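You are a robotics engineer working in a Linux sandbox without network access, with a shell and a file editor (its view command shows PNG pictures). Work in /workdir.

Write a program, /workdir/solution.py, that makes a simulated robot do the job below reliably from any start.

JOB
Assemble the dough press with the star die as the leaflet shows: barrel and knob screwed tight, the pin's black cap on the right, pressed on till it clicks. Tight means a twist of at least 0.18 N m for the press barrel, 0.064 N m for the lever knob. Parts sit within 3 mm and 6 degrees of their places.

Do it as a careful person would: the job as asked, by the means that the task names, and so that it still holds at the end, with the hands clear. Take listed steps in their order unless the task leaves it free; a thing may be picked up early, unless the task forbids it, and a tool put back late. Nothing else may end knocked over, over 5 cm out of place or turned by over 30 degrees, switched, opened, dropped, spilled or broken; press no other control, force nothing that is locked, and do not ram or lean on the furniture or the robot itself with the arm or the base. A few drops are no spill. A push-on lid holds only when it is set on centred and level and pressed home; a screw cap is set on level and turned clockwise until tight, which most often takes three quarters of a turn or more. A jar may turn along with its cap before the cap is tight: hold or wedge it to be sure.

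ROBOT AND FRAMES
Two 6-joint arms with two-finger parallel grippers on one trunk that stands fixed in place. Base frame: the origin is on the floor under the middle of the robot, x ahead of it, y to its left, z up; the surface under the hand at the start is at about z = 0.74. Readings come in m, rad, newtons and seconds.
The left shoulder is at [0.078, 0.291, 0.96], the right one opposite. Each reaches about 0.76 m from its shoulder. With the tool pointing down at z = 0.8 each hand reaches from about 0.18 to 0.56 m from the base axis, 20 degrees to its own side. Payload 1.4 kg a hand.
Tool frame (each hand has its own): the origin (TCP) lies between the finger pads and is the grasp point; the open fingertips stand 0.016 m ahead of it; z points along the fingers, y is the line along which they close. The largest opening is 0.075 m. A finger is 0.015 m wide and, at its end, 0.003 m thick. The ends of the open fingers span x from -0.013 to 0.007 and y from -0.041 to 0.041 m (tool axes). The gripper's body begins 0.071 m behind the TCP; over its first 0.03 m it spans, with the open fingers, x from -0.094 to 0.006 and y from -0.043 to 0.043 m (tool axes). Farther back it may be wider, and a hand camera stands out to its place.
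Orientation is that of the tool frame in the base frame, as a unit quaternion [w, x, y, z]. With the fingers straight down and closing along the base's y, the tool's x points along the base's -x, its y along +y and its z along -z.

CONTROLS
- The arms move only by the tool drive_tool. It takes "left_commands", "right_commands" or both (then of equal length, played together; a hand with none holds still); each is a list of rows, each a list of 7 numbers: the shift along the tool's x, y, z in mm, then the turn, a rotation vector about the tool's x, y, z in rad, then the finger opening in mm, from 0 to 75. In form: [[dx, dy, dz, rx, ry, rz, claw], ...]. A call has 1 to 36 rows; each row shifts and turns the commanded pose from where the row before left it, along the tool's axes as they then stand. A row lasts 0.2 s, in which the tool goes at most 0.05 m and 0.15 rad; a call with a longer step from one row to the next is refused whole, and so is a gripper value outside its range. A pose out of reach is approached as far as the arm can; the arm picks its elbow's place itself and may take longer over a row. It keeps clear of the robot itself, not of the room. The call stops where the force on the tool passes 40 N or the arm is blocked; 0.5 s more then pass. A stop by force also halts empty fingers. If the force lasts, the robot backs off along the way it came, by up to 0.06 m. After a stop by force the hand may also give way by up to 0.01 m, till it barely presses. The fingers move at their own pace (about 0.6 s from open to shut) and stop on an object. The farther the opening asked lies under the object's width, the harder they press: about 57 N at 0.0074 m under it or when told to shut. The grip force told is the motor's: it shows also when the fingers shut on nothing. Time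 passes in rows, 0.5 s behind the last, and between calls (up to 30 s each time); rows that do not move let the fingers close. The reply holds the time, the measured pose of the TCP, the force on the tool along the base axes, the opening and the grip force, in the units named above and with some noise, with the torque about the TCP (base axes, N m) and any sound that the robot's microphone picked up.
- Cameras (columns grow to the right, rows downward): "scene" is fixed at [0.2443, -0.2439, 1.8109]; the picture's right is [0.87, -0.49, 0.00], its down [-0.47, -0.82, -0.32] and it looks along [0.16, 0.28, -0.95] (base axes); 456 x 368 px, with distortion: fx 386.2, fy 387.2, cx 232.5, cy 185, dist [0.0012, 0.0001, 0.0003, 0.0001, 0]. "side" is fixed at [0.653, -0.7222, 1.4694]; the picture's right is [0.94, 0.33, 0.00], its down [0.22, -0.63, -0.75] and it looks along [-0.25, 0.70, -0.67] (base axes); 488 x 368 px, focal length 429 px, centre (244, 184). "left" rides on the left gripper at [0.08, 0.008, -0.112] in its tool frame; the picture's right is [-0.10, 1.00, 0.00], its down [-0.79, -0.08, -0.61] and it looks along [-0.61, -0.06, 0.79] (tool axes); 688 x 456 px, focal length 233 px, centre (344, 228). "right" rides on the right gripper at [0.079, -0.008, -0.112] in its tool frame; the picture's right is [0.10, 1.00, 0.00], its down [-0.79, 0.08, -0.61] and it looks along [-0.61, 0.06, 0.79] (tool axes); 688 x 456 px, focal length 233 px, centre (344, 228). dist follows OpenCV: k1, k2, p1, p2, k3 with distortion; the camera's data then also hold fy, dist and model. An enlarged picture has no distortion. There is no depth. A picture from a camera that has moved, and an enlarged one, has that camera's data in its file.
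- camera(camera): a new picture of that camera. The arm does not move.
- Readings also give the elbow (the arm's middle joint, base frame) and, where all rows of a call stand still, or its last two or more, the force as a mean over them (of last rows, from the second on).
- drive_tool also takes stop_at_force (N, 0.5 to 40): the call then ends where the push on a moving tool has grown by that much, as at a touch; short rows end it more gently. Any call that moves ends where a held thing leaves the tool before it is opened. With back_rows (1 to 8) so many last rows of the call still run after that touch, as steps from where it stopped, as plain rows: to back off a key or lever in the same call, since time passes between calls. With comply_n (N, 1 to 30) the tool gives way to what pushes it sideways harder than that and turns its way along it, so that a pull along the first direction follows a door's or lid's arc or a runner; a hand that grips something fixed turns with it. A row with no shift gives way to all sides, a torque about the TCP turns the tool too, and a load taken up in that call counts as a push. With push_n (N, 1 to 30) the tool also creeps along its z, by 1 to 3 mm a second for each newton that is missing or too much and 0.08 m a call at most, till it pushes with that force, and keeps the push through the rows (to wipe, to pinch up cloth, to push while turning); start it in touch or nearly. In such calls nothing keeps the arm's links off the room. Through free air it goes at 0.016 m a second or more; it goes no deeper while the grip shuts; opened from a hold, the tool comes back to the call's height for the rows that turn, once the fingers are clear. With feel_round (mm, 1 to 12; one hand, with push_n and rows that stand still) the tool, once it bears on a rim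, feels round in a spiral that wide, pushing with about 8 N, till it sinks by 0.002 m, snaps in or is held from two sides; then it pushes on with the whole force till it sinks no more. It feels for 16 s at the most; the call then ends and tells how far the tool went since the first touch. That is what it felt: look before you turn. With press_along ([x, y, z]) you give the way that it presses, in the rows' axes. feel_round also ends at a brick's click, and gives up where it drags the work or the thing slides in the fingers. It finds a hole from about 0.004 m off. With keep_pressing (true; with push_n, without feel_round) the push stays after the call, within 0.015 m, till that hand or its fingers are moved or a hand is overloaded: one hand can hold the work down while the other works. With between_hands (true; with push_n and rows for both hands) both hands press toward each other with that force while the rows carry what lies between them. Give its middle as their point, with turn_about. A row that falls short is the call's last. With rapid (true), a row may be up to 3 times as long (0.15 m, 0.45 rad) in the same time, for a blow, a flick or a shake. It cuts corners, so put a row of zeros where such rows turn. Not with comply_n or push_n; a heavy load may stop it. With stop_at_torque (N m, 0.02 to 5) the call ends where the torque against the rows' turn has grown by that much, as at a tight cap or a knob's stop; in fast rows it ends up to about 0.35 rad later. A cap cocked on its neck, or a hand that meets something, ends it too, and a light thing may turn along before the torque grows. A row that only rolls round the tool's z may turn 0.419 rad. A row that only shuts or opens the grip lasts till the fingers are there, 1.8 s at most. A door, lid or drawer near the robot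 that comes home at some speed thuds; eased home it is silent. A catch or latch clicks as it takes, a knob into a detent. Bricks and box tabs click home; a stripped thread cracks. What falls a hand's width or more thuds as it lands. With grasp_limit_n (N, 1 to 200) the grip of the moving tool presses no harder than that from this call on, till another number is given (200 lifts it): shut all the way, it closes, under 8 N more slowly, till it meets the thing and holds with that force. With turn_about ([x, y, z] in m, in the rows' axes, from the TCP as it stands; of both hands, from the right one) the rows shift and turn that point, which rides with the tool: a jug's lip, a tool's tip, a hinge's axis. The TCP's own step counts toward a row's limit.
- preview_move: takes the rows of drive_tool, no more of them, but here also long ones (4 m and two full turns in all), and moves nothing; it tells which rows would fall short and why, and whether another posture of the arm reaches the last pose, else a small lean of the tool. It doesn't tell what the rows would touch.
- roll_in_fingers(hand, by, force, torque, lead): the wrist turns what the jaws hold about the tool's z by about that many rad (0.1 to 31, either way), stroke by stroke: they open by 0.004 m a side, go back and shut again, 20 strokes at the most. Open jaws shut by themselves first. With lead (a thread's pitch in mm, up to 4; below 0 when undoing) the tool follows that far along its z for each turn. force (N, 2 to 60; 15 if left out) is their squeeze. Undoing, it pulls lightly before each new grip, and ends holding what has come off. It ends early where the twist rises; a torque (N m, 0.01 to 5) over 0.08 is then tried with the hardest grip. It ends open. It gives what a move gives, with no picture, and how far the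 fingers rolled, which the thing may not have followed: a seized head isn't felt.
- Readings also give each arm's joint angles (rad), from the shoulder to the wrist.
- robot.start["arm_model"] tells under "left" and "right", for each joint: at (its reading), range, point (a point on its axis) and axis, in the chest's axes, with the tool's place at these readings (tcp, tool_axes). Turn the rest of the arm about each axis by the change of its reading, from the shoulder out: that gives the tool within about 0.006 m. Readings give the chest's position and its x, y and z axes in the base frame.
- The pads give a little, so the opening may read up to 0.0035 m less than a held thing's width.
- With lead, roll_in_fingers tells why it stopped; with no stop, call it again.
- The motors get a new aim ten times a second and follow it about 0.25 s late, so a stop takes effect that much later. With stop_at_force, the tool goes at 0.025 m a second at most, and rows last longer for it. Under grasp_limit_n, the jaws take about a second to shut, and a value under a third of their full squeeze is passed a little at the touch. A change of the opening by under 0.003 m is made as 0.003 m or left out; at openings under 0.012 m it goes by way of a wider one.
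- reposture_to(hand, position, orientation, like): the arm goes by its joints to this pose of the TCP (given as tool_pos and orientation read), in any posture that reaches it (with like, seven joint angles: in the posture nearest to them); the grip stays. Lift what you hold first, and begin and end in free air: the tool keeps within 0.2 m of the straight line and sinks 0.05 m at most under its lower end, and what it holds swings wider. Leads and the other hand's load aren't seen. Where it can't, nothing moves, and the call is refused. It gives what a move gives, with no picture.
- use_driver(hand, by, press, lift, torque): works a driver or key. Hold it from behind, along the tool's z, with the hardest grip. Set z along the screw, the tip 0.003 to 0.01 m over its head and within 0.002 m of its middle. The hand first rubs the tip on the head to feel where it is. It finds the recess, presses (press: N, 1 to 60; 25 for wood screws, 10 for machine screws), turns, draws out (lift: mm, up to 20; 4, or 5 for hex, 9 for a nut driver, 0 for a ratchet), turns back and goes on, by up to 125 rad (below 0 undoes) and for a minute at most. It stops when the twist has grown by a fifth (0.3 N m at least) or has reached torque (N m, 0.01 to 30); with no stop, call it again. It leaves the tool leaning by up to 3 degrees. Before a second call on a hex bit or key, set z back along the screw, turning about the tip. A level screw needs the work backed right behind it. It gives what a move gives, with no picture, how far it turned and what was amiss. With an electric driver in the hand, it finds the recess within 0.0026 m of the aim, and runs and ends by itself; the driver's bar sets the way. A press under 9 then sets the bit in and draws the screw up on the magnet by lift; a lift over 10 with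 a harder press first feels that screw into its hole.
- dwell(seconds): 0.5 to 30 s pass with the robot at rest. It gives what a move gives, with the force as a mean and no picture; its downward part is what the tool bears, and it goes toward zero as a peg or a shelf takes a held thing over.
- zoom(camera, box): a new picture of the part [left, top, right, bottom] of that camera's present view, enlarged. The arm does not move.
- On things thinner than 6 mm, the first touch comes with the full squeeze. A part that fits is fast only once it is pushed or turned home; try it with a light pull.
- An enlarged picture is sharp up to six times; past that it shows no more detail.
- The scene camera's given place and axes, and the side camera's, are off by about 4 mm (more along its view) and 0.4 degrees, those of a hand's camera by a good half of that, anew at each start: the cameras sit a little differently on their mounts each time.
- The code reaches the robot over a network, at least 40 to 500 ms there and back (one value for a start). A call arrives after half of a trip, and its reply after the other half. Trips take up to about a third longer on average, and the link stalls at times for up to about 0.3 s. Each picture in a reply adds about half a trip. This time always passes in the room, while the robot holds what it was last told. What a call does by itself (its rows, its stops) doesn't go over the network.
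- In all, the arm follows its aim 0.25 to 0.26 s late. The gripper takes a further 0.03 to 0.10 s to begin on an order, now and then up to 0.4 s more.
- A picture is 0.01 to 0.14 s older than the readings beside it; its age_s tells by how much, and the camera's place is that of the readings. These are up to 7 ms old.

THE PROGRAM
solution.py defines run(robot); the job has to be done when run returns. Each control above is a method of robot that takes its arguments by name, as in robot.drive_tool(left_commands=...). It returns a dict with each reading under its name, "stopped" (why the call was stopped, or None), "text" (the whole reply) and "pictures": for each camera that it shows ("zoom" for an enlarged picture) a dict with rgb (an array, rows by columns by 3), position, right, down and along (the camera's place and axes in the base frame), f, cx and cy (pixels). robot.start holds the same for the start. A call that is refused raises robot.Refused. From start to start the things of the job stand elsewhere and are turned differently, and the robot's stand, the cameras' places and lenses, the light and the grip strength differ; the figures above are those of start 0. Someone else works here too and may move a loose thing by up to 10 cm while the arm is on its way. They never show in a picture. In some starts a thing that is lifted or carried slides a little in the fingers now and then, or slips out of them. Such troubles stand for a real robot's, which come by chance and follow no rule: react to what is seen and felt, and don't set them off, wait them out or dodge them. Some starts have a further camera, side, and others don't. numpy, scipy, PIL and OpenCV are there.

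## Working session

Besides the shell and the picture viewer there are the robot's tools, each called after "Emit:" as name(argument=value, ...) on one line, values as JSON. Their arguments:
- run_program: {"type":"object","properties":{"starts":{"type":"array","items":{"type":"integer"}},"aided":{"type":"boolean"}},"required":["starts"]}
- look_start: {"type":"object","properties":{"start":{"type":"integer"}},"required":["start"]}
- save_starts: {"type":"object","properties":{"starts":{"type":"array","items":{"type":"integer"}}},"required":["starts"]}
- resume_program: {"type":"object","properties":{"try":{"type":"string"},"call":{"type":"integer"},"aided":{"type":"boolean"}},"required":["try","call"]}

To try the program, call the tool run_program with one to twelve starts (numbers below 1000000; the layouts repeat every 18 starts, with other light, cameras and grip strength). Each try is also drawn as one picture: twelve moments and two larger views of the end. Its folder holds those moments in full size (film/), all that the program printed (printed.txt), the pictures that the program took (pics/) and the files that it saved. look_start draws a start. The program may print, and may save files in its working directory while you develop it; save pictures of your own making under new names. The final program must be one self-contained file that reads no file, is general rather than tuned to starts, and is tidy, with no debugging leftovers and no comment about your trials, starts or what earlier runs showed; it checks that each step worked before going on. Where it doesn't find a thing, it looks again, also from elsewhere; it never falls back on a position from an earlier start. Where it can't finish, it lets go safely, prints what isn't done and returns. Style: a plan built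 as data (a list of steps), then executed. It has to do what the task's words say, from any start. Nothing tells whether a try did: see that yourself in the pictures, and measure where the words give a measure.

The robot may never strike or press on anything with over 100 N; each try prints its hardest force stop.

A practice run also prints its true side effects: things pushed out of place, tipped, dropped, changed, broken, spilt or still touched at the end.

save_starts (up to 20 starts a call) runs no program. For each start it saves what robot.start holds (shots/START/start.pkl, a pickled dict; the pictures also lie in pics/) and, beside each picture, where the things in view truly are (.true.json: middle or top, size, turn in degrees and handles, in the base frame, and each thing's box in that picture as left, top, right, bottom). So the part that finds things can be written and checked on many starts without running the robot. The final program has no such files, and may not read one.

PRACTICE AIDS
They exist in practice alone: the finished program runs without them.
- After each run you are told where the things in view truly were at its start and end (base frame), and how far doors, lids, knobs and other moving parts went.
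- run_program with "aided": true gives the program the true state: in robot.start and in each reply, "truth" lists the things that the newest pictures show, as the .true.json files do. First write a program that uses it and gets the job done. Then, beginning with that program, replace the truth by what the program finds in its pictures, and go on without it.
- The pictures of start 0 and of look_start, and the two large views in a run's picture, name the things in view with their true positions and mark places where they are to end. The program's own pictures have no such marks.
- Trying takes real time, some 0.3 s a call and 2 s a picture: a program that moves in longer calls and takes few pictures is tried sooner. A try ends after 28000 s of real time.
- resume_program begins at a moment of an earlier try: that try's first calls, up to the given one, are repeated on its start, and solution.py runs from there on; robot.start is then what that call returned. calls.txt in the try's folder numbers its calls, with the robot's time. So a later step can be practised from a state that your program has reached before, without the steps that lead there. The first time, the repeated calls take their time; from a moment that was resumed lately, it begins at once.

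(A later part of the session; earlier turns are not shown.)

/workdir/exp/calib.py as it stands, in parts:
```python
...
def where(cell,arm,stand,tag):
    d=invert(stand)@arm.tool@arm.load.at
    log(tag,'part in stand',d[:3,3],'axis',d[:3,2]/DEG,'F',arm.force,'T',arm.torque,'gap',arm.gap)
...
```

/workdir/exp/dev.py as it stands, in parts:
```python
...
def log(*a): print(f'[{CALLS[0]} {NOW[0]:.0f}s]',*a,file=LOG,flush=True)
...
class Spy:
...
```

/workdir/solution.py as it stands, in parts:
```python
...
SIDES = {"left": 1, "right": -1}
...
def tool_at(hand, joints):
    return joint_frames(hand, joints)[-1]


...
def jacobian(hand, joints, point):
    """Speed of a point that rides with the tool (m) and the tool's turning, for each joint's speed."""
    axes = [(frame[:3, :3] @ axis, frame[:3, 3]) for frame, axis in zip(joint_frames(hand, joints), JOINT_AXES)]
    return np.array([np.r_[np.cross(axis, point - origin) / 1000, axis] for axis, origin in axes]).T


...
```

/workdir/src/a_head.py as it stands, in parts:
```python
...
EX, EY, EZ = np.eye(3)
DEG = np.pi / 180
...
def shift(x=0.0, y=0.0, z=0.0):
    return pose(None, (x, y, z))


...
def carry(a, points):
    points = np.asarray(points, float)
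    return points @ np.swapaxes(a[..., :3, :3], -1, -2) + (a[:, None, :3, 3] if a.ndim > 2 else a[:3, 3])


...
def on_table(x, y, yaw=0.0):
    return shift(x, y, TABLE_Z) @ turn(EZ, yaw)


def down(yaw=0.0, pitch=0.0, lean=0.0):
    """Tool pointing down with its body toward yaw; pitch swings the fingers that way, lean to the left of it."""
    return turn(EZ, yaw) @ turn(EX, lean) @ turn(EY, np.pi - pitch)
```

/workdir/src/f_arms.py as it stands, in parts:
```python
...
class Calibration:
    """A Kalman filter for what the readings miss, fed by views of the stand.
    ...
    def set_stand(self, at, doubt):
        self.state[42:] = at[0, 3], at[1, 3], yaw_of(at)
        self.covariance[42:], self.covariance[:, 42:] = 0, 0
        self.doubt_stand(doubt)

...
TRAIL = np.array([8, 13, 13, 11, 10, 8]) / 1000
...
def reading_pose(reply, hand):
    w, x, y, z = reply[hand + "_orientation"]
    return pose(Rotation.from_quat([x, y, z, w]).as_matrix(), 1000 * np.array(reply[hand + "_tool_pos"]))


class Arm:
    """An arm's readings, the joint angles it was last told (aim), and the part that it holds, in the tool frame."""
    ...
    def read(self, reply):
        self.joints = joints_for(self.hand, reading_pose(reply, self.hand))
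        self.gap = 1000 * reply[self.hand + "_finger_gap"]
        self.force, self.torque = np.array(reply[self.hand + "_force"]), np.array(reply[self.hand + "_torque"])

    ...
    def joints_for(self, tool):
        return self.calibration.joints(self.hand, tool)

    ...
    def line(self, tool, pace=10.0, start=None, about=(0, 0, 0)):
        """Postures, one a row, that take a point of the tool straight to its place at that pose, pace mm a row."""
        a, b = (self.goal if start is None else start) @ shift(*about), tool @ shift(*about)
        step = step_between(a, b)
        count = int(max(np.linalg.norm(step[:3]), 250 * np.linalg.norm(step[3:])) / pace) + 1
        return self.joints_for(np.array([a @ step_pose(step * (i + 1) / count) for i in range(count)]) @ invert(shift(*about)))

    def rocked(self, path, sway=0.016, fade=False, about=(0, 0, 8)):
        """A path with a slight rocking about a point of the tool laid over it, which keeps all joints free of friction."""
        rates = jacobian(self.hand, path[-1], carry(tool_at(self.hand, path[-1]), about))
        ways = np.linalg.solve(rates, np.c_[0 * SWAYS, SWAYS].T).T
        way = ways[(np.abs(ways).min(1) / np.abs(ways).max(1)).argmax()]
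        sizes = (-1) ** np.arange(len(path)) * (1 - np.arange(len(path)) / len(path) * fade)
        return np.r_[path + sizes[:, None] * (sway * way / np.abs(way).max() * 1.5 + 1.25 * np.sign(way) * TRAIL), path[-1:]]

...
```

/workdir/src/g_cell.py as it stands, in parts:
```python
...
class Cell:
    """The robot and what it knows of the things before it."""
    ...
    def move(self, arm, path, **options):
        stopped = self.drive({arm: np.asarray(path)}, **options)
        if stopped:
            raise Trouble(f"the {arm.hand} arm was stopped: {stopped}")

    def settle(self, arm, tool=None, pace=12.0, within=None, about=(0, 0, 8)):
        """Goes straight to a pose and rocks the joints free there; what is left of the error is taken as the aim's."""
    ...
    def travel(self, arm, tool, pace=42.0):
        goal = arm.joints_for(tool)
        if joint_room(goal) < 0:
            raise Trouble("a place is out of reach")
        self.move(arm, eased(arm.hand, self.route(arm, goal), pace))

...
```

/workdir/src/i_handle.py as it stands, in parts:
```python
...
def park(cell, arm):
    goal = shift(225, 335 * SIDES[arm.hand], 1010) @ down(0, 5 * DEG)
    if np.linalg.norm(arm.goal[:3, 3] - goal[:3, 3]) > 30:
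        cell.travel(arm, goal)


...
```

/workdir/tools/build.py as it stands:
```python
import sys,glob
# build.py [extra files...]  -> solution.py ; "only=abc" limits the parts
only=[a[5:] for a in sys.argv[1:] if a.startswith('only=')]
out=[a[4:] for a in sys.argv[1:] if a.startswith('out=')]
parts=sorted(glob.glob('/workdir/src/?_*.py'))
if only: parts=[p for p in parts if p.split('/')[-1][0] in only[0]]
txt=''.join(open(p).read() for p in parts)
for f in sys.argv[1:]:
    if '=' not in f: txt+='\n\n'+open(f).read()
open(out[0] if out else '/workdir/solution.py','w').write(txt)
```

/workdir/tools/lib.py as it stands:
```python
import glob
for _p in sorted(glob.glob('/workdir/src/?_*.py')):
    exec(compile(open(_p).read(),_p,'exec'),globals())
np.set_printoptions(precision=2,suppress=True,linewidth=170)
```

```bash
cd /workdir; cat runs/016_start*/log.txt
```

```text
[2 3s] dwell aim-q [  0.6  12.1  -4.3 -20.8  -7.7  -6.8] tool-goal [-4.7 -2.6  2.3] read [ 737.  651. 1133.  684. 1700.  171.] mine [ 736.   650.  -436.1  683.  -128.6  171. ]
[3 4s] dwell aim-q [  0.8  11.7  -3.4 -21.4  -7.8  -6.7] tool-goal [-4.6 -2.6  2.4] read [ 737.  651. 1133.  684. 1700.  171.] mine [ 735.8  650.3 -437.1  683.6 -128.5  170.9]
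[4 6s] dwell aim-q [  0.6  11.4  -2.4 -22.   -7.7  -6.9] tool-goal [-4.6 -2.5  2.5] read [ 737.  651. 1133.  684. 1700.  171.] mine [ 736.   650.7 -438.1  684.3 -128.6  171. ]
[5 7s] dwell aim-q [  0.8  11.   -1.8 -22.2  -7.8  -6.7] tool-goal [-4.5 -2.5  2.5] read [ 737.  651. 1133.  684. 1700.  171.] mine [ 735.8  651.  -438.6  684.5 -128.5  170.9]
[6 8s] AB n=2 aim-q [ 8.7 13.9 -9.5  0.2 -0.4 -8.9] tool-goal [ 1.58 -4.51  3.94] read [ 749.  668. 1121.  681. 1689.  152.] mine [ 747.9  668.2 -451.   682.1 -115.9  153.1]
[7 9s] AB n=2 aim-q [ -0.6 -16.1  -2.4  -4.7 -11.7   8.4] tool-goal [ -2.34   0.51 -10.17] read [ 717.  660. 1150.  648. 1716.  176.] mine [ 717.2  658.2 -418.1  647.  -144.6  175.7]
[8 10s] AB n=2 aim-q [  4.   16.8 -12.2   6.9   6.6  -7.5] tool-goal [ 1.28 -2.91  5.34] read [ 752.  665. 1124.  675. 1695.  152.] mine [ 752.6  665.3 -448.2  675.3 -122.9  151.7]
[9 11s] AB n=2 aim-q [ -8.7 -17.3  -2.5  -5.8  -1.8  -0.4] tool-goal [ -4.54   2.81 -10.87] read [ 724.  658. 1154.  646. 1723.  183.] mine [ 725.3  659.4 -418.   648.  -154.5  184.6]
[10 12s] AB n=2 aim-q [  6.7  18.2 -15.    9.2  -1.   -7.5] tool-goal [ 1.38 -3.11  5.24] read [ 750.  663. 1127.  672. 1689.  152.] mine [ 749.9  663.9 -445.4  673.  -115.3  151.6]
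[11 13s] AB n=2 aim-q [ -7.1 -20.6  15.  -11.6  -6.4   2.9] tool-goal [-2.54  4.21 -6.87] read [ 724.  661. 1138.  651. 1721.  182.] mine [ 723.7  662.7 -435.4  653.9 -149.9  181.3]
[12 14s] AB n=2 aim-q [ 4.6 11.9 -5.7  2.8  6.5 -5.1] tool-goal [ 1.88 -2.91  4.64] read [ 752.  670. 1117.  679. 1693.  148.] mine [ 752.   670.2 -454.8  679.5 -122.8  149.3]
[13 15s] AB n=2 aim-q [ -3.6 -17.9   3.   -3.8 -10.    7. ] tool-goal [-2.24  2.51 -8.97] read [ 721.  661. 1145.  648. 1719.  178.] mine [ 720.2  659.9 -423.5  646.  -146.3  177.2]
[14 17s] AB n=8 aim-q [ 6.5  9.6 -0.7 -1.8 -1.  -1.9] tool-goal [ 1.88 -2.81  4.64] read [ 750.  672. 1112.  684. 1688.  148.] mine [ 750.1  672.5 -459.8  684.1 -115.3  146.1]
[15 19s] AB n=8 aim-q [ -3.7 -25.4  21.3 -17.7  -9.    6.4] tool-goal [-1.54  3.01 -7.87] read [ 719.  667. 1131.  658. 1717.  176.] mine [ 720.3  667.5 -441.7  659.9 -147.3  177.8]
[16 22s] AB n=8 aim-q [ 6.6 10.5 -4.2 -0.4  2.7 -7.3] tool-goal [ 1.88 -3.41  4.04] read [ 750.  670. 1115.  681. 1693.  152.] mine [ 750.   671.6 -456.3  682.7 -119.   151.5]
[17 24s] AB n=8 aim-q [ -3.5 -16.9   6.4  -9.8 -11.6   8.5] tool-goal [-2.74  2.21 -7.97] read [ 721.  660. 1143.  653. 1716.  175.] mine [ 720.1  659.  -426.9  652.1 -144.7  175.7]
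[18 26s] AB n=8 aim-q [  6.7  17.1 -17.5  10.4   4.1  -5.8] tool-goal [ 1.78 -4.01  3.94] read [ 750.  665. 1127.  670. 1691.  150.] mine [ 749.9  664.9 -443.   671.8 -120.4  150. ]
[19 28s] AB n=8 aim-q [ -7.1 -20.2   7.6  -9.5  -2.7   5.3] tool-goal [-2.94  2.91 -9.07] read [ 724.  663. 1140.  654. 1724.  178.] mine [ 723.7  662.2 -428.1  651.8 -153.6  178.9]
[20 31s] AB n=8 aim-q [ 3.9 13.1 -1.5 -1.8  5.2 -6.2] tool-goal [ 1.38 -2.51  6.24] read [ 752.  668. 1114.  682. 1693.  152.] mine [ 752.7  669.  -458.9  684.1 -121.5  150.4]
[21 33s] AB n=8 aim-q [ -6.5 -16.6   3.7  -6.9  -7.2   7.1] tool-goal [-3.34  3.01 -8.37] read [ 723.  660. 1143.  651. 1717.  178.] mine [ 723.1  658.7 -424.2  649.1 -149.1  177.1]
[23 35s] creep aim-q [ 4.3  6.5 -8.9  7.   6.  -5.6] tool-goal [ 1.79 -2.63  1.07] read [ 737.  660. 1133.  661. 1709.  168.] mine [ 736.3  659.6 -435.5  659.3 -138.3  165.8]
[24 36s] creep aim-q [ 3.7  8.2 -9.1  5.7  3.8 -5.9] tool-goal [ 1.09 -2.24  1.74] read [ 740.  661. 1133.  663. 1703.  162.] mine [ 740.9  661.8 -439.4  664.6 -132.1  162.1]
[25 38s] creep aim-q [ 4.3 11.2 -6.9  3.8  3.6 -8.7] tool-goal [ 1.31 -2.34  3.91] read [ 745.  663. 1124.  672. 1700.  161.] mine [ 744.3  662.9 -445.5  670.4 -127.9  160.9]
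[26 38s] creep aim-q [ 5.4 13.5 -8.7  6.5  4.2 -8.1] tool-goal [ 1.93 -2.73  4.77] read [ 747.  665. 1124.  672. 1696.  157.] mine [ 747.2  664.6 -447.7  671.8 -124.5  156.3]
[27 40s] creep aim-q [  4.9  13.5 -10.5   5.    3.1  -4. ] tool-goal [ 1.28 -3.01  3.94] read [ 752.  670. 1117.  681. 1691.  148.] mine [ 751.7  668.6 -450.   677.3 -119.4  148.2]
[28 41s] creep aim-q [ 4.7 12.4 -8.6  4.   6.2 -6.7] tool-goal [ 1.63 -3.08  4.  ] read [ 756.  674. 1115.  682. 1688.  147.] mine [ 755.9  673.7 -455.9  682.2 -118.5  146.8]
[29 42s] creep aim-q [ 5.  12.  -5.4  1.   4.  -8.6] tool-goal [ 1.5  -2.83  4.56] read [ 761.  675. 1112.  686. 1684.  145.] mine [ 759.6  678.1 -463.1  689.3 -112.3  144.8]
[30 43s] creep aim-q [ 5.8 12.5 -7.3  3.6  3.4 -6.9] tool-goal [ 1.88 -2.97  4.42] read [ 763.  681. 1108.  688. 1679.  140.] mine [ 762.8  681.6 -465.2  690.6 -107.7  139.1]
[31 44s] creep aim-q [  7.5  14.9 -10.6   7.7   4.2  -7.7] tool-goal [ 2.77 -3.6   4.97] read [ 766.  682. 1108.  688. 1677.  136.] mine [ 765.1  683.2 -465.8  690.5 -104.5  135.8]
[32 45s] creep aim-q [ 5.  11.7 -5.7  4.1  4.6 -3. ] tool-goal [ 2.17 -2.61  4.63] read [ 771.  689. 1098.  696. 1672.  127.] mine [ 771.6  690.4 -474.7  698.1 -100.9  127.1]
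[33 46s] creep aim-q [  5.9  17.1 -13.5  10.4   4.2  -4.8] tool-goal [ 2.29 -3.01  5.38] read [ 775.  689. 1098.  696. 1670.  126.] mine [ 774.7  689.  -471.   695.9  -96.5  125. ]
[34 47s] creep aim-q [  6.8  20.  -15.2  12.3   5.5  -6.2] tool-goal [ 2.82 -3.4   6.54] read [ 778.  691. 1098.  696. 1665.  122.] mine [ 777.8  690.1 -473.2  698.   -93.8  122.4]
[35 48s] joint 3 aim-q [ 0.9  6.8 -1.  -4.7 -4.5  5.2] tool-goal [-0.86 -0.82  2.7 ] read [ 773.  693. 1096.  698. 1665.  122.] mine [ 773.7  693.3 -477.5  700.   -93.8  121. ]
[36 49s] joint 3 aim-q [ 1.   8.6  2.1 -7.9 -3.4  4.6] tool-goal [-0.73 -0.97  4.44] read [ 773.  693. 1087.  700. 1665.  122.] mine [ 773.6  691.5 -480.6  698.1  -94.9  121.6]
[37 50s] joint 3 aim-q [  0.8   5.3   9.2 -16.7  -3.3   4.5] tool-goal [-1.11 -1.23  4.27] read [ 773.  693. 1087.  698. 1665.  122.] mine [ 773.8  694.8 -487.6  701.9  -95.   121.7]
[38 51s] joint 3 aim-q [  1.    4.9   9.8 -21.9  -3.3   4.6] tool-goal [-1.78 -1.98  3.7 ] read [ 773.  693. 1087.  698. 1665.  122.] mine [ 773.6  695.2 -488.2  702.1  -95.   121.6]
[39 52s] joint 3 aim-q [ 0.6  6.1  2.6 -2.5 -1.   3.9] tool-goal [ 0.25 -0.24  3.93] read [ 773.  695. 1089.  679. 1665.  122.] mine [ 774.   694.  -481.   677.8  -97.3  122.2]
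[40 53s] joint 3 aim-q [ 0.8  5.7  3.2 -7.7 -1.1  4.1] tool-goal [-0.41 -0.99  3.35] read [ 773.  695. 1089.  677. 1665.  122.] mine [ 773.8  694.4 -481.6  678.   -97.2  122.1]
[41 54s] joint 3 aim-q [  0.5   5.7   3.6 -13.2  -1.    3.8] tool-goal [-1.28 -1.64  2.86] read [ 773.  695. 1089.  677. 1665.  122.] mine [ 774.1  694.4 -482.   678.4  -97.3  122.4]
[42 55s] joint 3 aim-q [-0.8  6.5 -1.8  1.2 -2.5  4.1] tool-goal [-0.54  0.42  2.97] read [ 775.  695. 1093.  661. 1667.  122.] mine [ 775.4  693.6 -476.7  659.1  -95.8  122.1]
[43 56s] joint 4 aim-q [ 1.6  5.3 -0.2 10.2 -8.1  6.1] tool-goal [1.46 1.66 3.81] read [ 773.  695. 1093.  689. 1667.  120.] mine [ 773.   694.8 -478.2  690.1  -95.2  120. ]
[44 57s] joint 4 aim-q [ 1.8  5.   1.  -2.6 -8.5  3.3] tool-goal [-0.39 -0.02  2.66] read [ 773.  695. 1093.  702. 1670.  122.] mine [ 772.8  695.1 -479.4  702.9  -99.8  122.9]
[45 58s] joint 4 aim-q [ 0.6  3.1  4.4 -5.8 -9.3  3.4] tool-goal [-0.95  0.6   2.51] read [ 773.  695. 1093.  702. 1676.  122.] mine [ 774.   697.  -482.9  706.1 -104.   122.8]
[46 59s] joint 4 aim-q [ 0.7  5.7 -1.5 -0.6 -8.7  3.5] tool-goal [-0.9   0.42  2.35] read [ 773.  695. 1093.  703. 1679.  122.] mine [ 773.9  694.4 -476.9  700.8 -109.6  122.7]
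[47 60s] joint 4 aim-q [ 0.1  6.6 -3.5  1.6 -6.   3.6] tool-goal [-0.74  0.34  2.4 ] read [ 775.  695. 1093.  702. 1688.  122.] mine [ 774.5  693.4 -475.   698.6 -117.3  122.6]
[48 61s] joint 4 aim-q [  1.3   6.6  -3.5   1.8 -11.7   4.5] tool-goal [-0.89  0.57  2.33] read [ 773.  695. 1093.  702. 1688.  122.] mine [ 773.3  693.4 -475.   698.5 -116.6  121.7]
[49 62s] joint 4 aim-q [ 0.2  5.2 -0.1 -1.5 -7.1  2.6] tool-goal [-0.83  0.49  2.47] read [ 775.  695. 1093.  703. 1696.  122.] mine [ 774.4  694.9 -478.3  701.8 -126.2  123.6]
[50 63s] joint 4 aim-q [  1.5   5.5  -0.7  -1.1 -12.9   3.7] tool-goal [-0.98  0.62  2.4 ] read [ 773.  695. 1093.  703. 1696.  122.] mine [ 773.1  694.5 -477.7  701.4 -125.4  122.5]
[50 63s] {'right_tool_pos': [0.4659, 0.0744, 0.9518], 'right_orientation': [0.314, -0.283, 0.902, 0.085], 'right_force': [0.8, 0.3, 0.9], 'right_torque': [0.0, 0.03, 0.01], 'right_finger_gap': 0.075, 'right_grasp_force': 0.1, 'right_joint angles': [0.773, 0.695, 0.0, 1.093, 0.703, 1.696, 0.122], 'right_elbow': [0.195, -0.1679, 1.1629], "right joints allow a turn about the tool's z of": [1.92, -0.698]}
```

```bash
cd /workdir; python3 - <<'EOF'
import re
p='src/f_arms.py'; s=open(p).read()
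s=s.replace('''        self.joints = joints_for(self.hand, reading_pose(reply, self.hand))
''','''        joints = np.array(reply[self.hand + "_joint angles"])[[0, 1, 3, 4, 5, 6]] * [1, 1, 1, 1, -1, 1] + [0, 0, -np.pi / 2, 0, np.pi / 2, 0]
        place = tool_at(self.hand, joints)[:3, 3]
        rates = jacobian(self.hand, joints, place)[:3]
        self.joints = joints + np.linalg.pinv(rates) @ (reply[self.hand + "_tool_pos"] - place / 1000)
''')
open(p,'w').write(s)
EOF
cd tools; python3 - <<'EOF'
from lib import *
import pickle
for s in range(0,18,2):
    st=pickle.load(open(f'/workdir/shots/{s}/start.pkl','rb'))
    for h in SIDES:
        j=np.array(st[h + "_joint angles"])[[0, 1, 3, 4, 5, 6]] * [1, 1, 1, 1, -1, 1] + [0, 0, -np.pi / 2, 0, np.pi / 2, 0]
        a=Arm(h,st,Calibration())
        print(s,h,1000*(j-joints_for(h,reading_pose(st,h))),1000*(a.joints-j),tool_at(h,j)[:3,3]-1000*np.array(st[h+'_tool_pos']))
EOF
cd ..; cat > exp/e7.py <<'EOF'
def glide(cell,arm,tool,pace=2.0,about=(0,0,8),dither=0.0):
    path=arm.line(tool,pace,start=arm.tool,about=about); q=arm.joints
    d=path[-1]-q; s=np.where(np.abs(d)>0.002,np.sign(d),0)
    lag=np.where(s>0,arm.lag[0],np.where(s<0,arm.lag[1],arm.lag.mean(0)))
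    rows=np.r_[[q],path]+lag
    if dither: rows=np.r_[rows,rows[-1:]]; rows[:-1]+=dither*s*((np.arange(len(rows)-1)[::-1]%2)*2-1)[:,None]*-1
    cell.move(arm,rows)
    m=arm.joints-q
    for k,sg in enumerate((1,-1)):
        ok=(s==sg)&(m*sg>0.002); arm.lag[k]+=np.where(ok,0.4*(arm.aim-arm.joints-arm.lag[k]),0)
def run(robot):
    robot=Spy(robot); cell=Cell(robot); cell.calibration.set_stand(on_table(900,0),1)
    rng=np.random.default_rng(1)
    for hand,T,way,about in (('right',shift(490,80,900)@down(40*DEG,40*DEG),-EZ,(-30,0,40)),('left',shift(580,150,920)@down(-50*DEG,65*DEG),-EY,(20,0,55))):
        arm=cell.arms[hand]; arm.lag=np.array([TRAIL,-TRAIL]); cell.travel(arm,T); log(hand,arm.joints)
        def err(t): return carry(arm.tool,about)-carry(t,about)
        for method in ('glide','dither','rock'):
            E1=[];E2=[]
            for k in range(8):
                t=shift(*rng.normal(size=3)*3)@T; adv=shift(*way*(4,8)[k%2])@t
                if method=='rock':
                    cell.settle(arm,t,about=about); E1.append(err(t)); cell.move(arm,arm.rocked(np.r_[arm.line(adv,1.2,about=about),[arm.joints_for(adv)]*2],0.003,about=about))
                else:
                    di=0.004 if method=='dither' else 0
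                    glide(cell,arm,shift(*-way*12)@t,6,about); glide(cell,arm,t,3,about,di); E1.append(err(t)); glide(cell,arm,adv,2,about,di)
                E2.append(err(adv))
            log(method,'\n',np.c_[E1,E2].round(1),'\nrms',np.sqrt((np.c_[E1,E2]**2).mean(0)),'lag',(1000*arm.lag).round(0))
        park(cell,arm)
EOF
python3 tools/build.py exp/dev.py exp/e7.py
```

```text
0 left [925.61  -0.29   0.03  -0.51  13.1  913.64] [-649.48 -161.69  206.79  341.17 -409.12 -125.46] [  0.   276.63   0.06]
0 right [-0.38  1.11 -1.37  2.83  0.22 -1.33] [ 0.31  0.65 -0.29 -0.89  0.2  -0.03] [-0.33  0.05  0.13]
2 left [1391.6    -0.     -1.39    0.47   20.02 1382.63] [-785.31 -334.4   428.48  699.47 -503.08 -185.67] [ -0.12 399.36   0.36]
2 right [-0.68  0.23 -0.5  -0.45 -0.21 -1.7 ] [ 0.77 -0.11  0.37  0.44  0.43  0.06] [ 0.33 -0.16  0.02]
4 left [842.8    0.62   0.45  -1.04  13.09 838.8 ] [-588.6  -132.54  158.2   274.96 -398.3  -117.37] [  0.22 238.53  -0.27]
4 right [-1.33 -0.98  0.45 -0.62  0.83 -0.33] [ 0.71  0.44  0.29 -0.1   0.35  0.08] [ 0.21 -0.17  0.18]
6 left [866.42   1.68  -1.38   1.69 -12.19 862.4 ] [-597.73 -134.38  168.03  283.99 -395.98 -117.39] [ -0.1  245.54  -0.  ]
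6 right [ 0.17 -0.23 -0.05  0.32  0.17 -0.81] [-0.12  0.25  0.03 -0.21 -0.06 -0.04] [-0.02  0.06  0.07]
8 left [875.39   0.61  -0.57   1.25 -13.88 864.44] [-598.21 -130.29  172.51  284.52 -400.05 -118.36] [ -0.17 245.66   0.02]
8 right [-0.14  0.24  0.3   0.34 -1.63 -0.15] [ 0.79 -0.2  -0.45 -0.26  0.47  0.13] [ 0.04 -0.35 -0.16]
10 left [1076.06    0.16   -1.49   -1.18   13.67 1068.08] [-744.85 -213.72  319.5   488.71 -420.52 -142.24] [  0.55 351.48   0.23]
10 right [-0.92 -2.21  0.61 -1.15  0.96 -0.89] [ 0.27  0.79  0.61 -0.2   0.25  0.03] [-0.01 -0.12  0.34]
12 left [916.7   -0.63   1.23  -2.57 -13.44 914.69] [-634.74 -152.04  199.19  325.75 -401.65 -122.2 ] [  0.18 269.47  -0.22]
12 right [-1.81  0.08  0.31 -0.95  1.04  0.19] [ 0.78 -0.54 -0.04  0.49  0.48  0.16] [-0.03 -0.31 -0.14]
14 left [519.11   1.16  -1.67   0.82  13.52 510.13] [-419.45  -53.81   76.36  119.97 -249.    -69.45] [  0.13 168.3    0.08]
14 right [ 0.13 -0.48 -0.34  0.94  0.58 -0.84] [-0.26  0.72  0.09 -0.61 -0.14 -0.08] [-0.1   0.15  0.21]
16 left [1079.     -1.      0.8    -0.59  -14.74 1075.98] [-740.66 -207.69  317.45  482.53 -415.67 -140.35] [  0.09 350.56   0.1 ]
16 right [-1.24  0.72  0.32 -0.23  1.14 -0.21] [ 0.4  -0.72 -0.46  0.28  0.2   0.08] [-0.07 -0.12 -0.27]
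```

```bash
cd /workdir; python3 - <<'EOF'
p='src/f_arms.py'; s=open(p).read()
a=s.index('        joints = np.array(reply[self.hand + "_joint angles"])'); b=s.index('        place = tool_at(self.hand, joints)[:3, 3]')
s=s[:a]+'''        side = SIDES[self.hand]
        joints = (np.delete(reply[self.hand + "_joint angles"], 2) - np.pi / 2 * np.array([0, 0, 1, 0, 1, 0])) * [-side, 1, 1, 1, side, -side]
'''+s[b:]
open(p,'w').write(s)
EOF
cd tools; python3 - <<'EOF'
from lib import *
import pickle
for s in range(0,18,4):
    st=pickle.load(open(f'/workdir/shots/{s}/start.pkl','rb'))
    for h in SIDES:
        a=Arm(h,st,Calibration())
        print(s,h,1000*(a.joints-joints_for(h,reading_pose(st,h))),tool_at(h,a.joints)[:3,3]-1000*np.array(st[h+'_tool_pos']))
EOF
cd ..; python3 tools/build.py exp/dev.py exp/e7.py
```

```text
0 left [ 0.13 -0.28  0.29 -0.28 -0.15 -0.26] [-0. -0.  0.]
0 right [-0.07  1.75 -1.66  1.94  0.42 -1.36] [ 0.  0. -0.]
4 left [ 0.41 -0.25  0.28 -0.33 -0.8   0.79] [-0.  0. -0.]
4 right [-0.63 -0.54  0.74 -0.72  1.18 -0.24] [-0. -0.  0.]
8 left [-0.25  0.78 -0.74  0.92  0.75 -1.53] [-0.  0.  0.]
8 right [ 0.64  0.03 -0.15  0.08 -1.16 -0.02] [-0. -0.  0.]
12 left [-0.88 -1.51  1.35 -1.63  1.21  0.83] [-0. -0. -0.]
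12 right [-1.04 -0.46  0.28 -0.45  1.52  0.35] [-0.  0. -0.]
16 left [ 0.38 -0.68  0.84 -0.82 -0.66 -0.12] [-0.  0. -0.]
16 right [-0.84 -0.   -0.14  0.05  1.33 -0.14] [-0.  0.  0.]
```

Emit:
run_program(starts=[13,14], aided=true)

```text
start 13: the program ran to its end; ended at 260 s after 132 calls; force stops 0; side effects: none; picture: runs/017_start13/film.png
truly, at the start (base frame, m): 
truly, at the end (base frame, m):

start 14: the program ran to its end; ended at 246 s after 132 calls; force stops 0; side effects: none; picture: runs/017_start14/film.png
truly, at the start (base frame, m): 
truly, at the end (base frame, m):
```

```bash
cd /workdir; cat runs/017_start*/log.txt
```

```text
[1 2s] right [ 0.72  0.76 -0.38  0.51 -0.01  0.03]
[25 43s] glide 
 [[ 1.  -2.6 -1.1 -0.6 -0.9 -1.8]
 [ 0.3  0.3  1.   0.2 -0.6 -1.6]
 [-2.5  0.5 -1.8  2.1 -1.2 -0.5]
 [ 1.1  1.   4.4 -1.7  1.4 -2.1]
 [ 0.1  0.1 -0.3  0.1  1.4  4.5]
 [-1.5  0.3 -0.9 -1.   0.9 -1. ]
 [-0.4  0.1 -1.7 -0.8  0.2 -1.4]
 [ 0.6 -0.2  2.   0.2  0.2  1.5]] 
rms [1.2  1.01 2.02 1.09 0.97 2.13] lag [[  5.  11.  16.   5.   6.   3.]
 [ -4. -19.  -6. -18.  -3.  -6.]]
[49 86s] dither 
 [[-1.3  0.  -1.5 -0.5  0.5 -2.7]
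 [-0.7  0.4  0.4 -0.4  0.3 -0.5]
 [-0.6  1.2  0.4  0.7  0.9  4.3]
 [-0.1  0.  -0.2 -0.4 -0.4 -1.2]
 [-1.6 -1.1 -3.1 -1.1 -0.5 -3.4]
 [ 0.  -0.8 -1.   0.5  0.5  1.6]
 [-0.5 -1.2 -1.5  0.2  0.2  0.4]
 [ 0.7 -0.2  1.2  0.1  0.5 -0.8]] 
rms [0.87 0.77 1.47 0.54 0.51 2.31] lag [[  4.   8.  15.   4.   7.   2.]
 [ -4. -21.  -5. -18.   2.  -4.]]
[65 126s] rock 
 [[-0.   0.7  1.2  0.2 -1.3 -1.9]
 [ 1.5 -0.9 -5.1 -1.6  1.  -0.5]
 [-1.1 -0.3 -2.6  0.5  0.2  1. ]
 [ 0.4 -0.7  0.1 -1.2 -0.   4.2]
 [-0.8  1.5  7.3  1.1  1.7  3.7]
 [-0.3 -0.2 -5.1 -0.2  1.1  0.9]
 [ 0.8  1.1  6.9  1.1 -0.5  0.7]
 [-0.2 -1.  -3.   0.6 -0.   0.9]] 
rms [0.77 0.89 4.6  0.95 0.94 2.2 ] lag [[  4.   8.  15.   4.   7.   2.]
 [ -4. -21.  -5. -18.   2.  -4.]]
[67 133s] left [-0.11  0.51  0.19 -0.13 -0.67  0.38]
[91 174s] glide 
 [[-0.1 -1.9  0.3 -0.5 -1.7 -0.8]
 [-1.2 -0.2 -1.2  1.  -0.5  1.7]
 [-1.5  0.3 -1.2  1.  -0.   2.2]
 [-1.   0.4 -0.3 -1.8  1.  -1.3]
 [-0.4 -0.2 -0.5 -0.9 -1.  -0.1]
 [ 0.9 -0.5  2.2 -1.4 -0.3 -1.5]
 [-1.1  0.  -1.7  0.1  0.4  0.2]
 [ 0.8 -0.3  1.3 -1.1  0.4 -1.7]] 
rms [0.96 0.71 1.27 1.09 0.82 1.38] lag [[  7.  13.   7.   5.   5.   6.]
 [ -3. -11.  -9.  -7. -11.  -6.]]
[115 217s] dither 
 [[-1.3 -1.2 -2.   1.5 -0.6  2.1]
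 [-1.2 -0.8 -1.  -0.6 -0.9 -1.9]
 [-1.1  0.3 -1.9 -0.7 -0.1 -0.7]
 [-1.1  0.2 -2.5 -1.3  0.5 -0.3]
 [ 1.9 -1.7  2.2 -0.6 -0.9  1. ]
 [-0.2  0.2 -0.3  1.2 -0.3  0.1]
 [ 2.1  0.5  2.3 -0.1  0.7  0.3]
 [ 1.6  0.   2.9 -1.7 -0.5 -2.4]] 
rms [1.43 0.82 2.05 1.09 0.63 1.38] lag [[  7.   9.   8.   3.   3.   7.]
 [ -0. -19.  -1.  -5.  -8.  -4.]]
[131 257s] rock 
 [[-0.4 -2.7  0.8  1.1 -0.   0.9]
 [-0.5  1.  -5.1 -0.3  0.3 -1.9]
 [-0.3  0.7 -1.1 -0.4  0.2  0.7]
 [-1.6 -0.6  0.7  1.5  1.   2.9]
 [ 2.2  0.6  4.3  2.   0.3  1.6]
 [ 0.9  0.1  0.3  1.5  0.6  0.7]
 [ 0.5  0.   0.9 -0.8 -0.2  0.1]
 [ 0.5  1.  -1.3 -1.1 -0.6 -0.1]] 
rms [1.08 1.16 2.48 1.21 0.49 1.44] lag [[  7.   9.   8.   3.   3.   7.]
 [ -0. -19.  -1.  -5.  -8.  -4.]]
[1 4s] right [ 0.72  0.75 -0.37  0.5  -0.01  0.02]
[25 41s] glide 
 [[ 0.8 -2.5 -2.   0.   1.8  1. ]
 [-1.   0.3 -1.5  0.9 -0.1  0.3]
 [-1.   0.9 -0.4 -0.3 -0.8 -1.2]
 [-0.4  0.9  3.7  0.3 -0.6 -0.4]
 [ 0.9 -0.9  0.9 -0.4 -0.5 -1. ]
 [ 0.5 -0.5  0.8 -0.3 -0.7 -1. ]
 [ 1.3 -1.1  0.9  0.3  0.1  0.3]
 [ 0.8 -0.4  1.3  1.1 -1.   0.2]] 
rms [0.88 1.14 1.73 0.55 0.86 0.77] lag [[  6.  13.  13.   9.   4.   8.]
 [ -3. -16. -10. -13.  -8.  -4.]]
[49 80s] dither 
 [[ 0.  -1.2 -1.6  0.6  0.2 -0.5]
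 [ 0.1  0.3 -0.3  0.4 -0.1  0.4]
 [-0.4  0.7 -0.4  0.3  1.1  1.5]
 [ 0.5 -0.9 -0.3  0.8 -0.9 -0.4]
 [ 0.5 -0.5  1.7  0.8 -0.6  0.7]
 [-0.5  0.8  0.4  0.1 -1.2 -0. ]
 [-0.3 -0.3 -0.6  0.7 -0.   1.8]
 [ 0.  -0.2  1.5  0.   0.3  0.4]] 
rms [0.36 0.69 1.05 0.55 0.69 0.93] lag [[  5.   7.  14.   4.   4.   7.]
 [ -3. -19.  -2. -13.  -6.  -2.]]
[65 119s] rock 
 [[ 0.8  0.  -0.7 -1.4  0.3 -0.6]
 [-0.1  0.3 -4.6 -0.2  0.6  2.2]
 [-1.8 -1.  -4.5  0.8  0.2  2.8]
 [-0.1 -0.4  1.1  1.4  1.   6.6]
 [-0.   1.8  8.4  1.4 -0.2  5.2]
 [ 0.4  0.1 -3.8  0.4 -0.2  2.7]
 [ 0.2 -0.8  3.3  0.9  0.8  2.3]
 [ 0.8  1.5  2.8  0.  -0.2  4.3]] 
rms [0.76 0.96 4.27 0.96 0.52 3.77] lag [[  5.   7.  14.   4.   4.   7.]
 [ -3. -19.  -2. -13.  -6.  -2.]]
[67 125s] left [-0.12  0.51  0.19 -0.14 -0.67  0.38]
[91 164s] glide 
 [[ 2.  -1.9  2.1 -0.7 -1.5 -0.7]
 [-0.1 -0.3  0.8 -0.2 -0.4 -0.9]
 [-0.9 -0.2 -1.2  0.4 -0.4  0.4]
 [ 0.3  0.5  0.3  1.6  0.3  1.8]
 [ 1.3  0.5  0.6 -3.3  0.  -1.6]
 [-0.7 -0.1 -0.1 -1.  -0.  -0.5]
 [ 0.8  0.   2.6  0.2 -0.2  0.6]
 [-0.5  0.   0.1 -0.1 -0.3  0.3]] 
rms [1.01 0.74 1.31 1.36 0.58 1.02] lag [[  3.  14.  10.   4.   7.   5.]
 [ -4. -14. -10. -13.  -9.  -8.]]
[115 204s] dither 
 [[ 0.9 -1.2  0.2  0.6 -0.8  0.1]
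 [ 0.2 -0.1 -0.   2.5  0.7  2.4]
 [-0.7 -0.3 -2.1 -1.6  0.2 -1.7]
 [-0.7 -0.2 -1.6  1.6 -0.5  2.8]
 [ 2.2  0.7  2.8  0.1 -0.7 -0.3]
 [-0.9  0.6 -1.9 -1.1 -0.2  0.7]
 [ 0.6 -0.   1.5  0.3 -0.1  0.3]
 [ 0.1  0.1 -0.3 -0.4  0.6 -0.2]] 
rms [0.98 0.57 1.62 1.28 0.54 1.47] lag [[  2.   9.   9.   9.  11.   6.]
 [ -5. -18.  -4.  -7.  -5.  -5.]]
[131 243s] rock 
 [[ 0.9 -0.   4.  -1.2  0.5 -1. ]
 [-0.6  1.3 -5.3 -0.9 -0.2 -2.2]
 [-1.4  0.8 -3.1  1.7  0.7  1. ]
 [-0.3  0.  -0.5  0.4  0.8  1.6]
 [ 1.5 -0.9  5.1  1.4 -0.2  2.1]
 [ 1.3  0.7  1.1 -1.8 -0.  -0.4]
 [-0.5  0.   1.1 -0.6  0.2  0.3]
 [-0.4 -0.4 -0.9  0.4  0.6  0.6]] 
rms [1.   0.69 3.2  1.19 0.47 1.34] lag [[  2.   9.   9.   9.  11.   6.]
 [ -5. -18.  -4.  -7.  -5.  -5.]]
```

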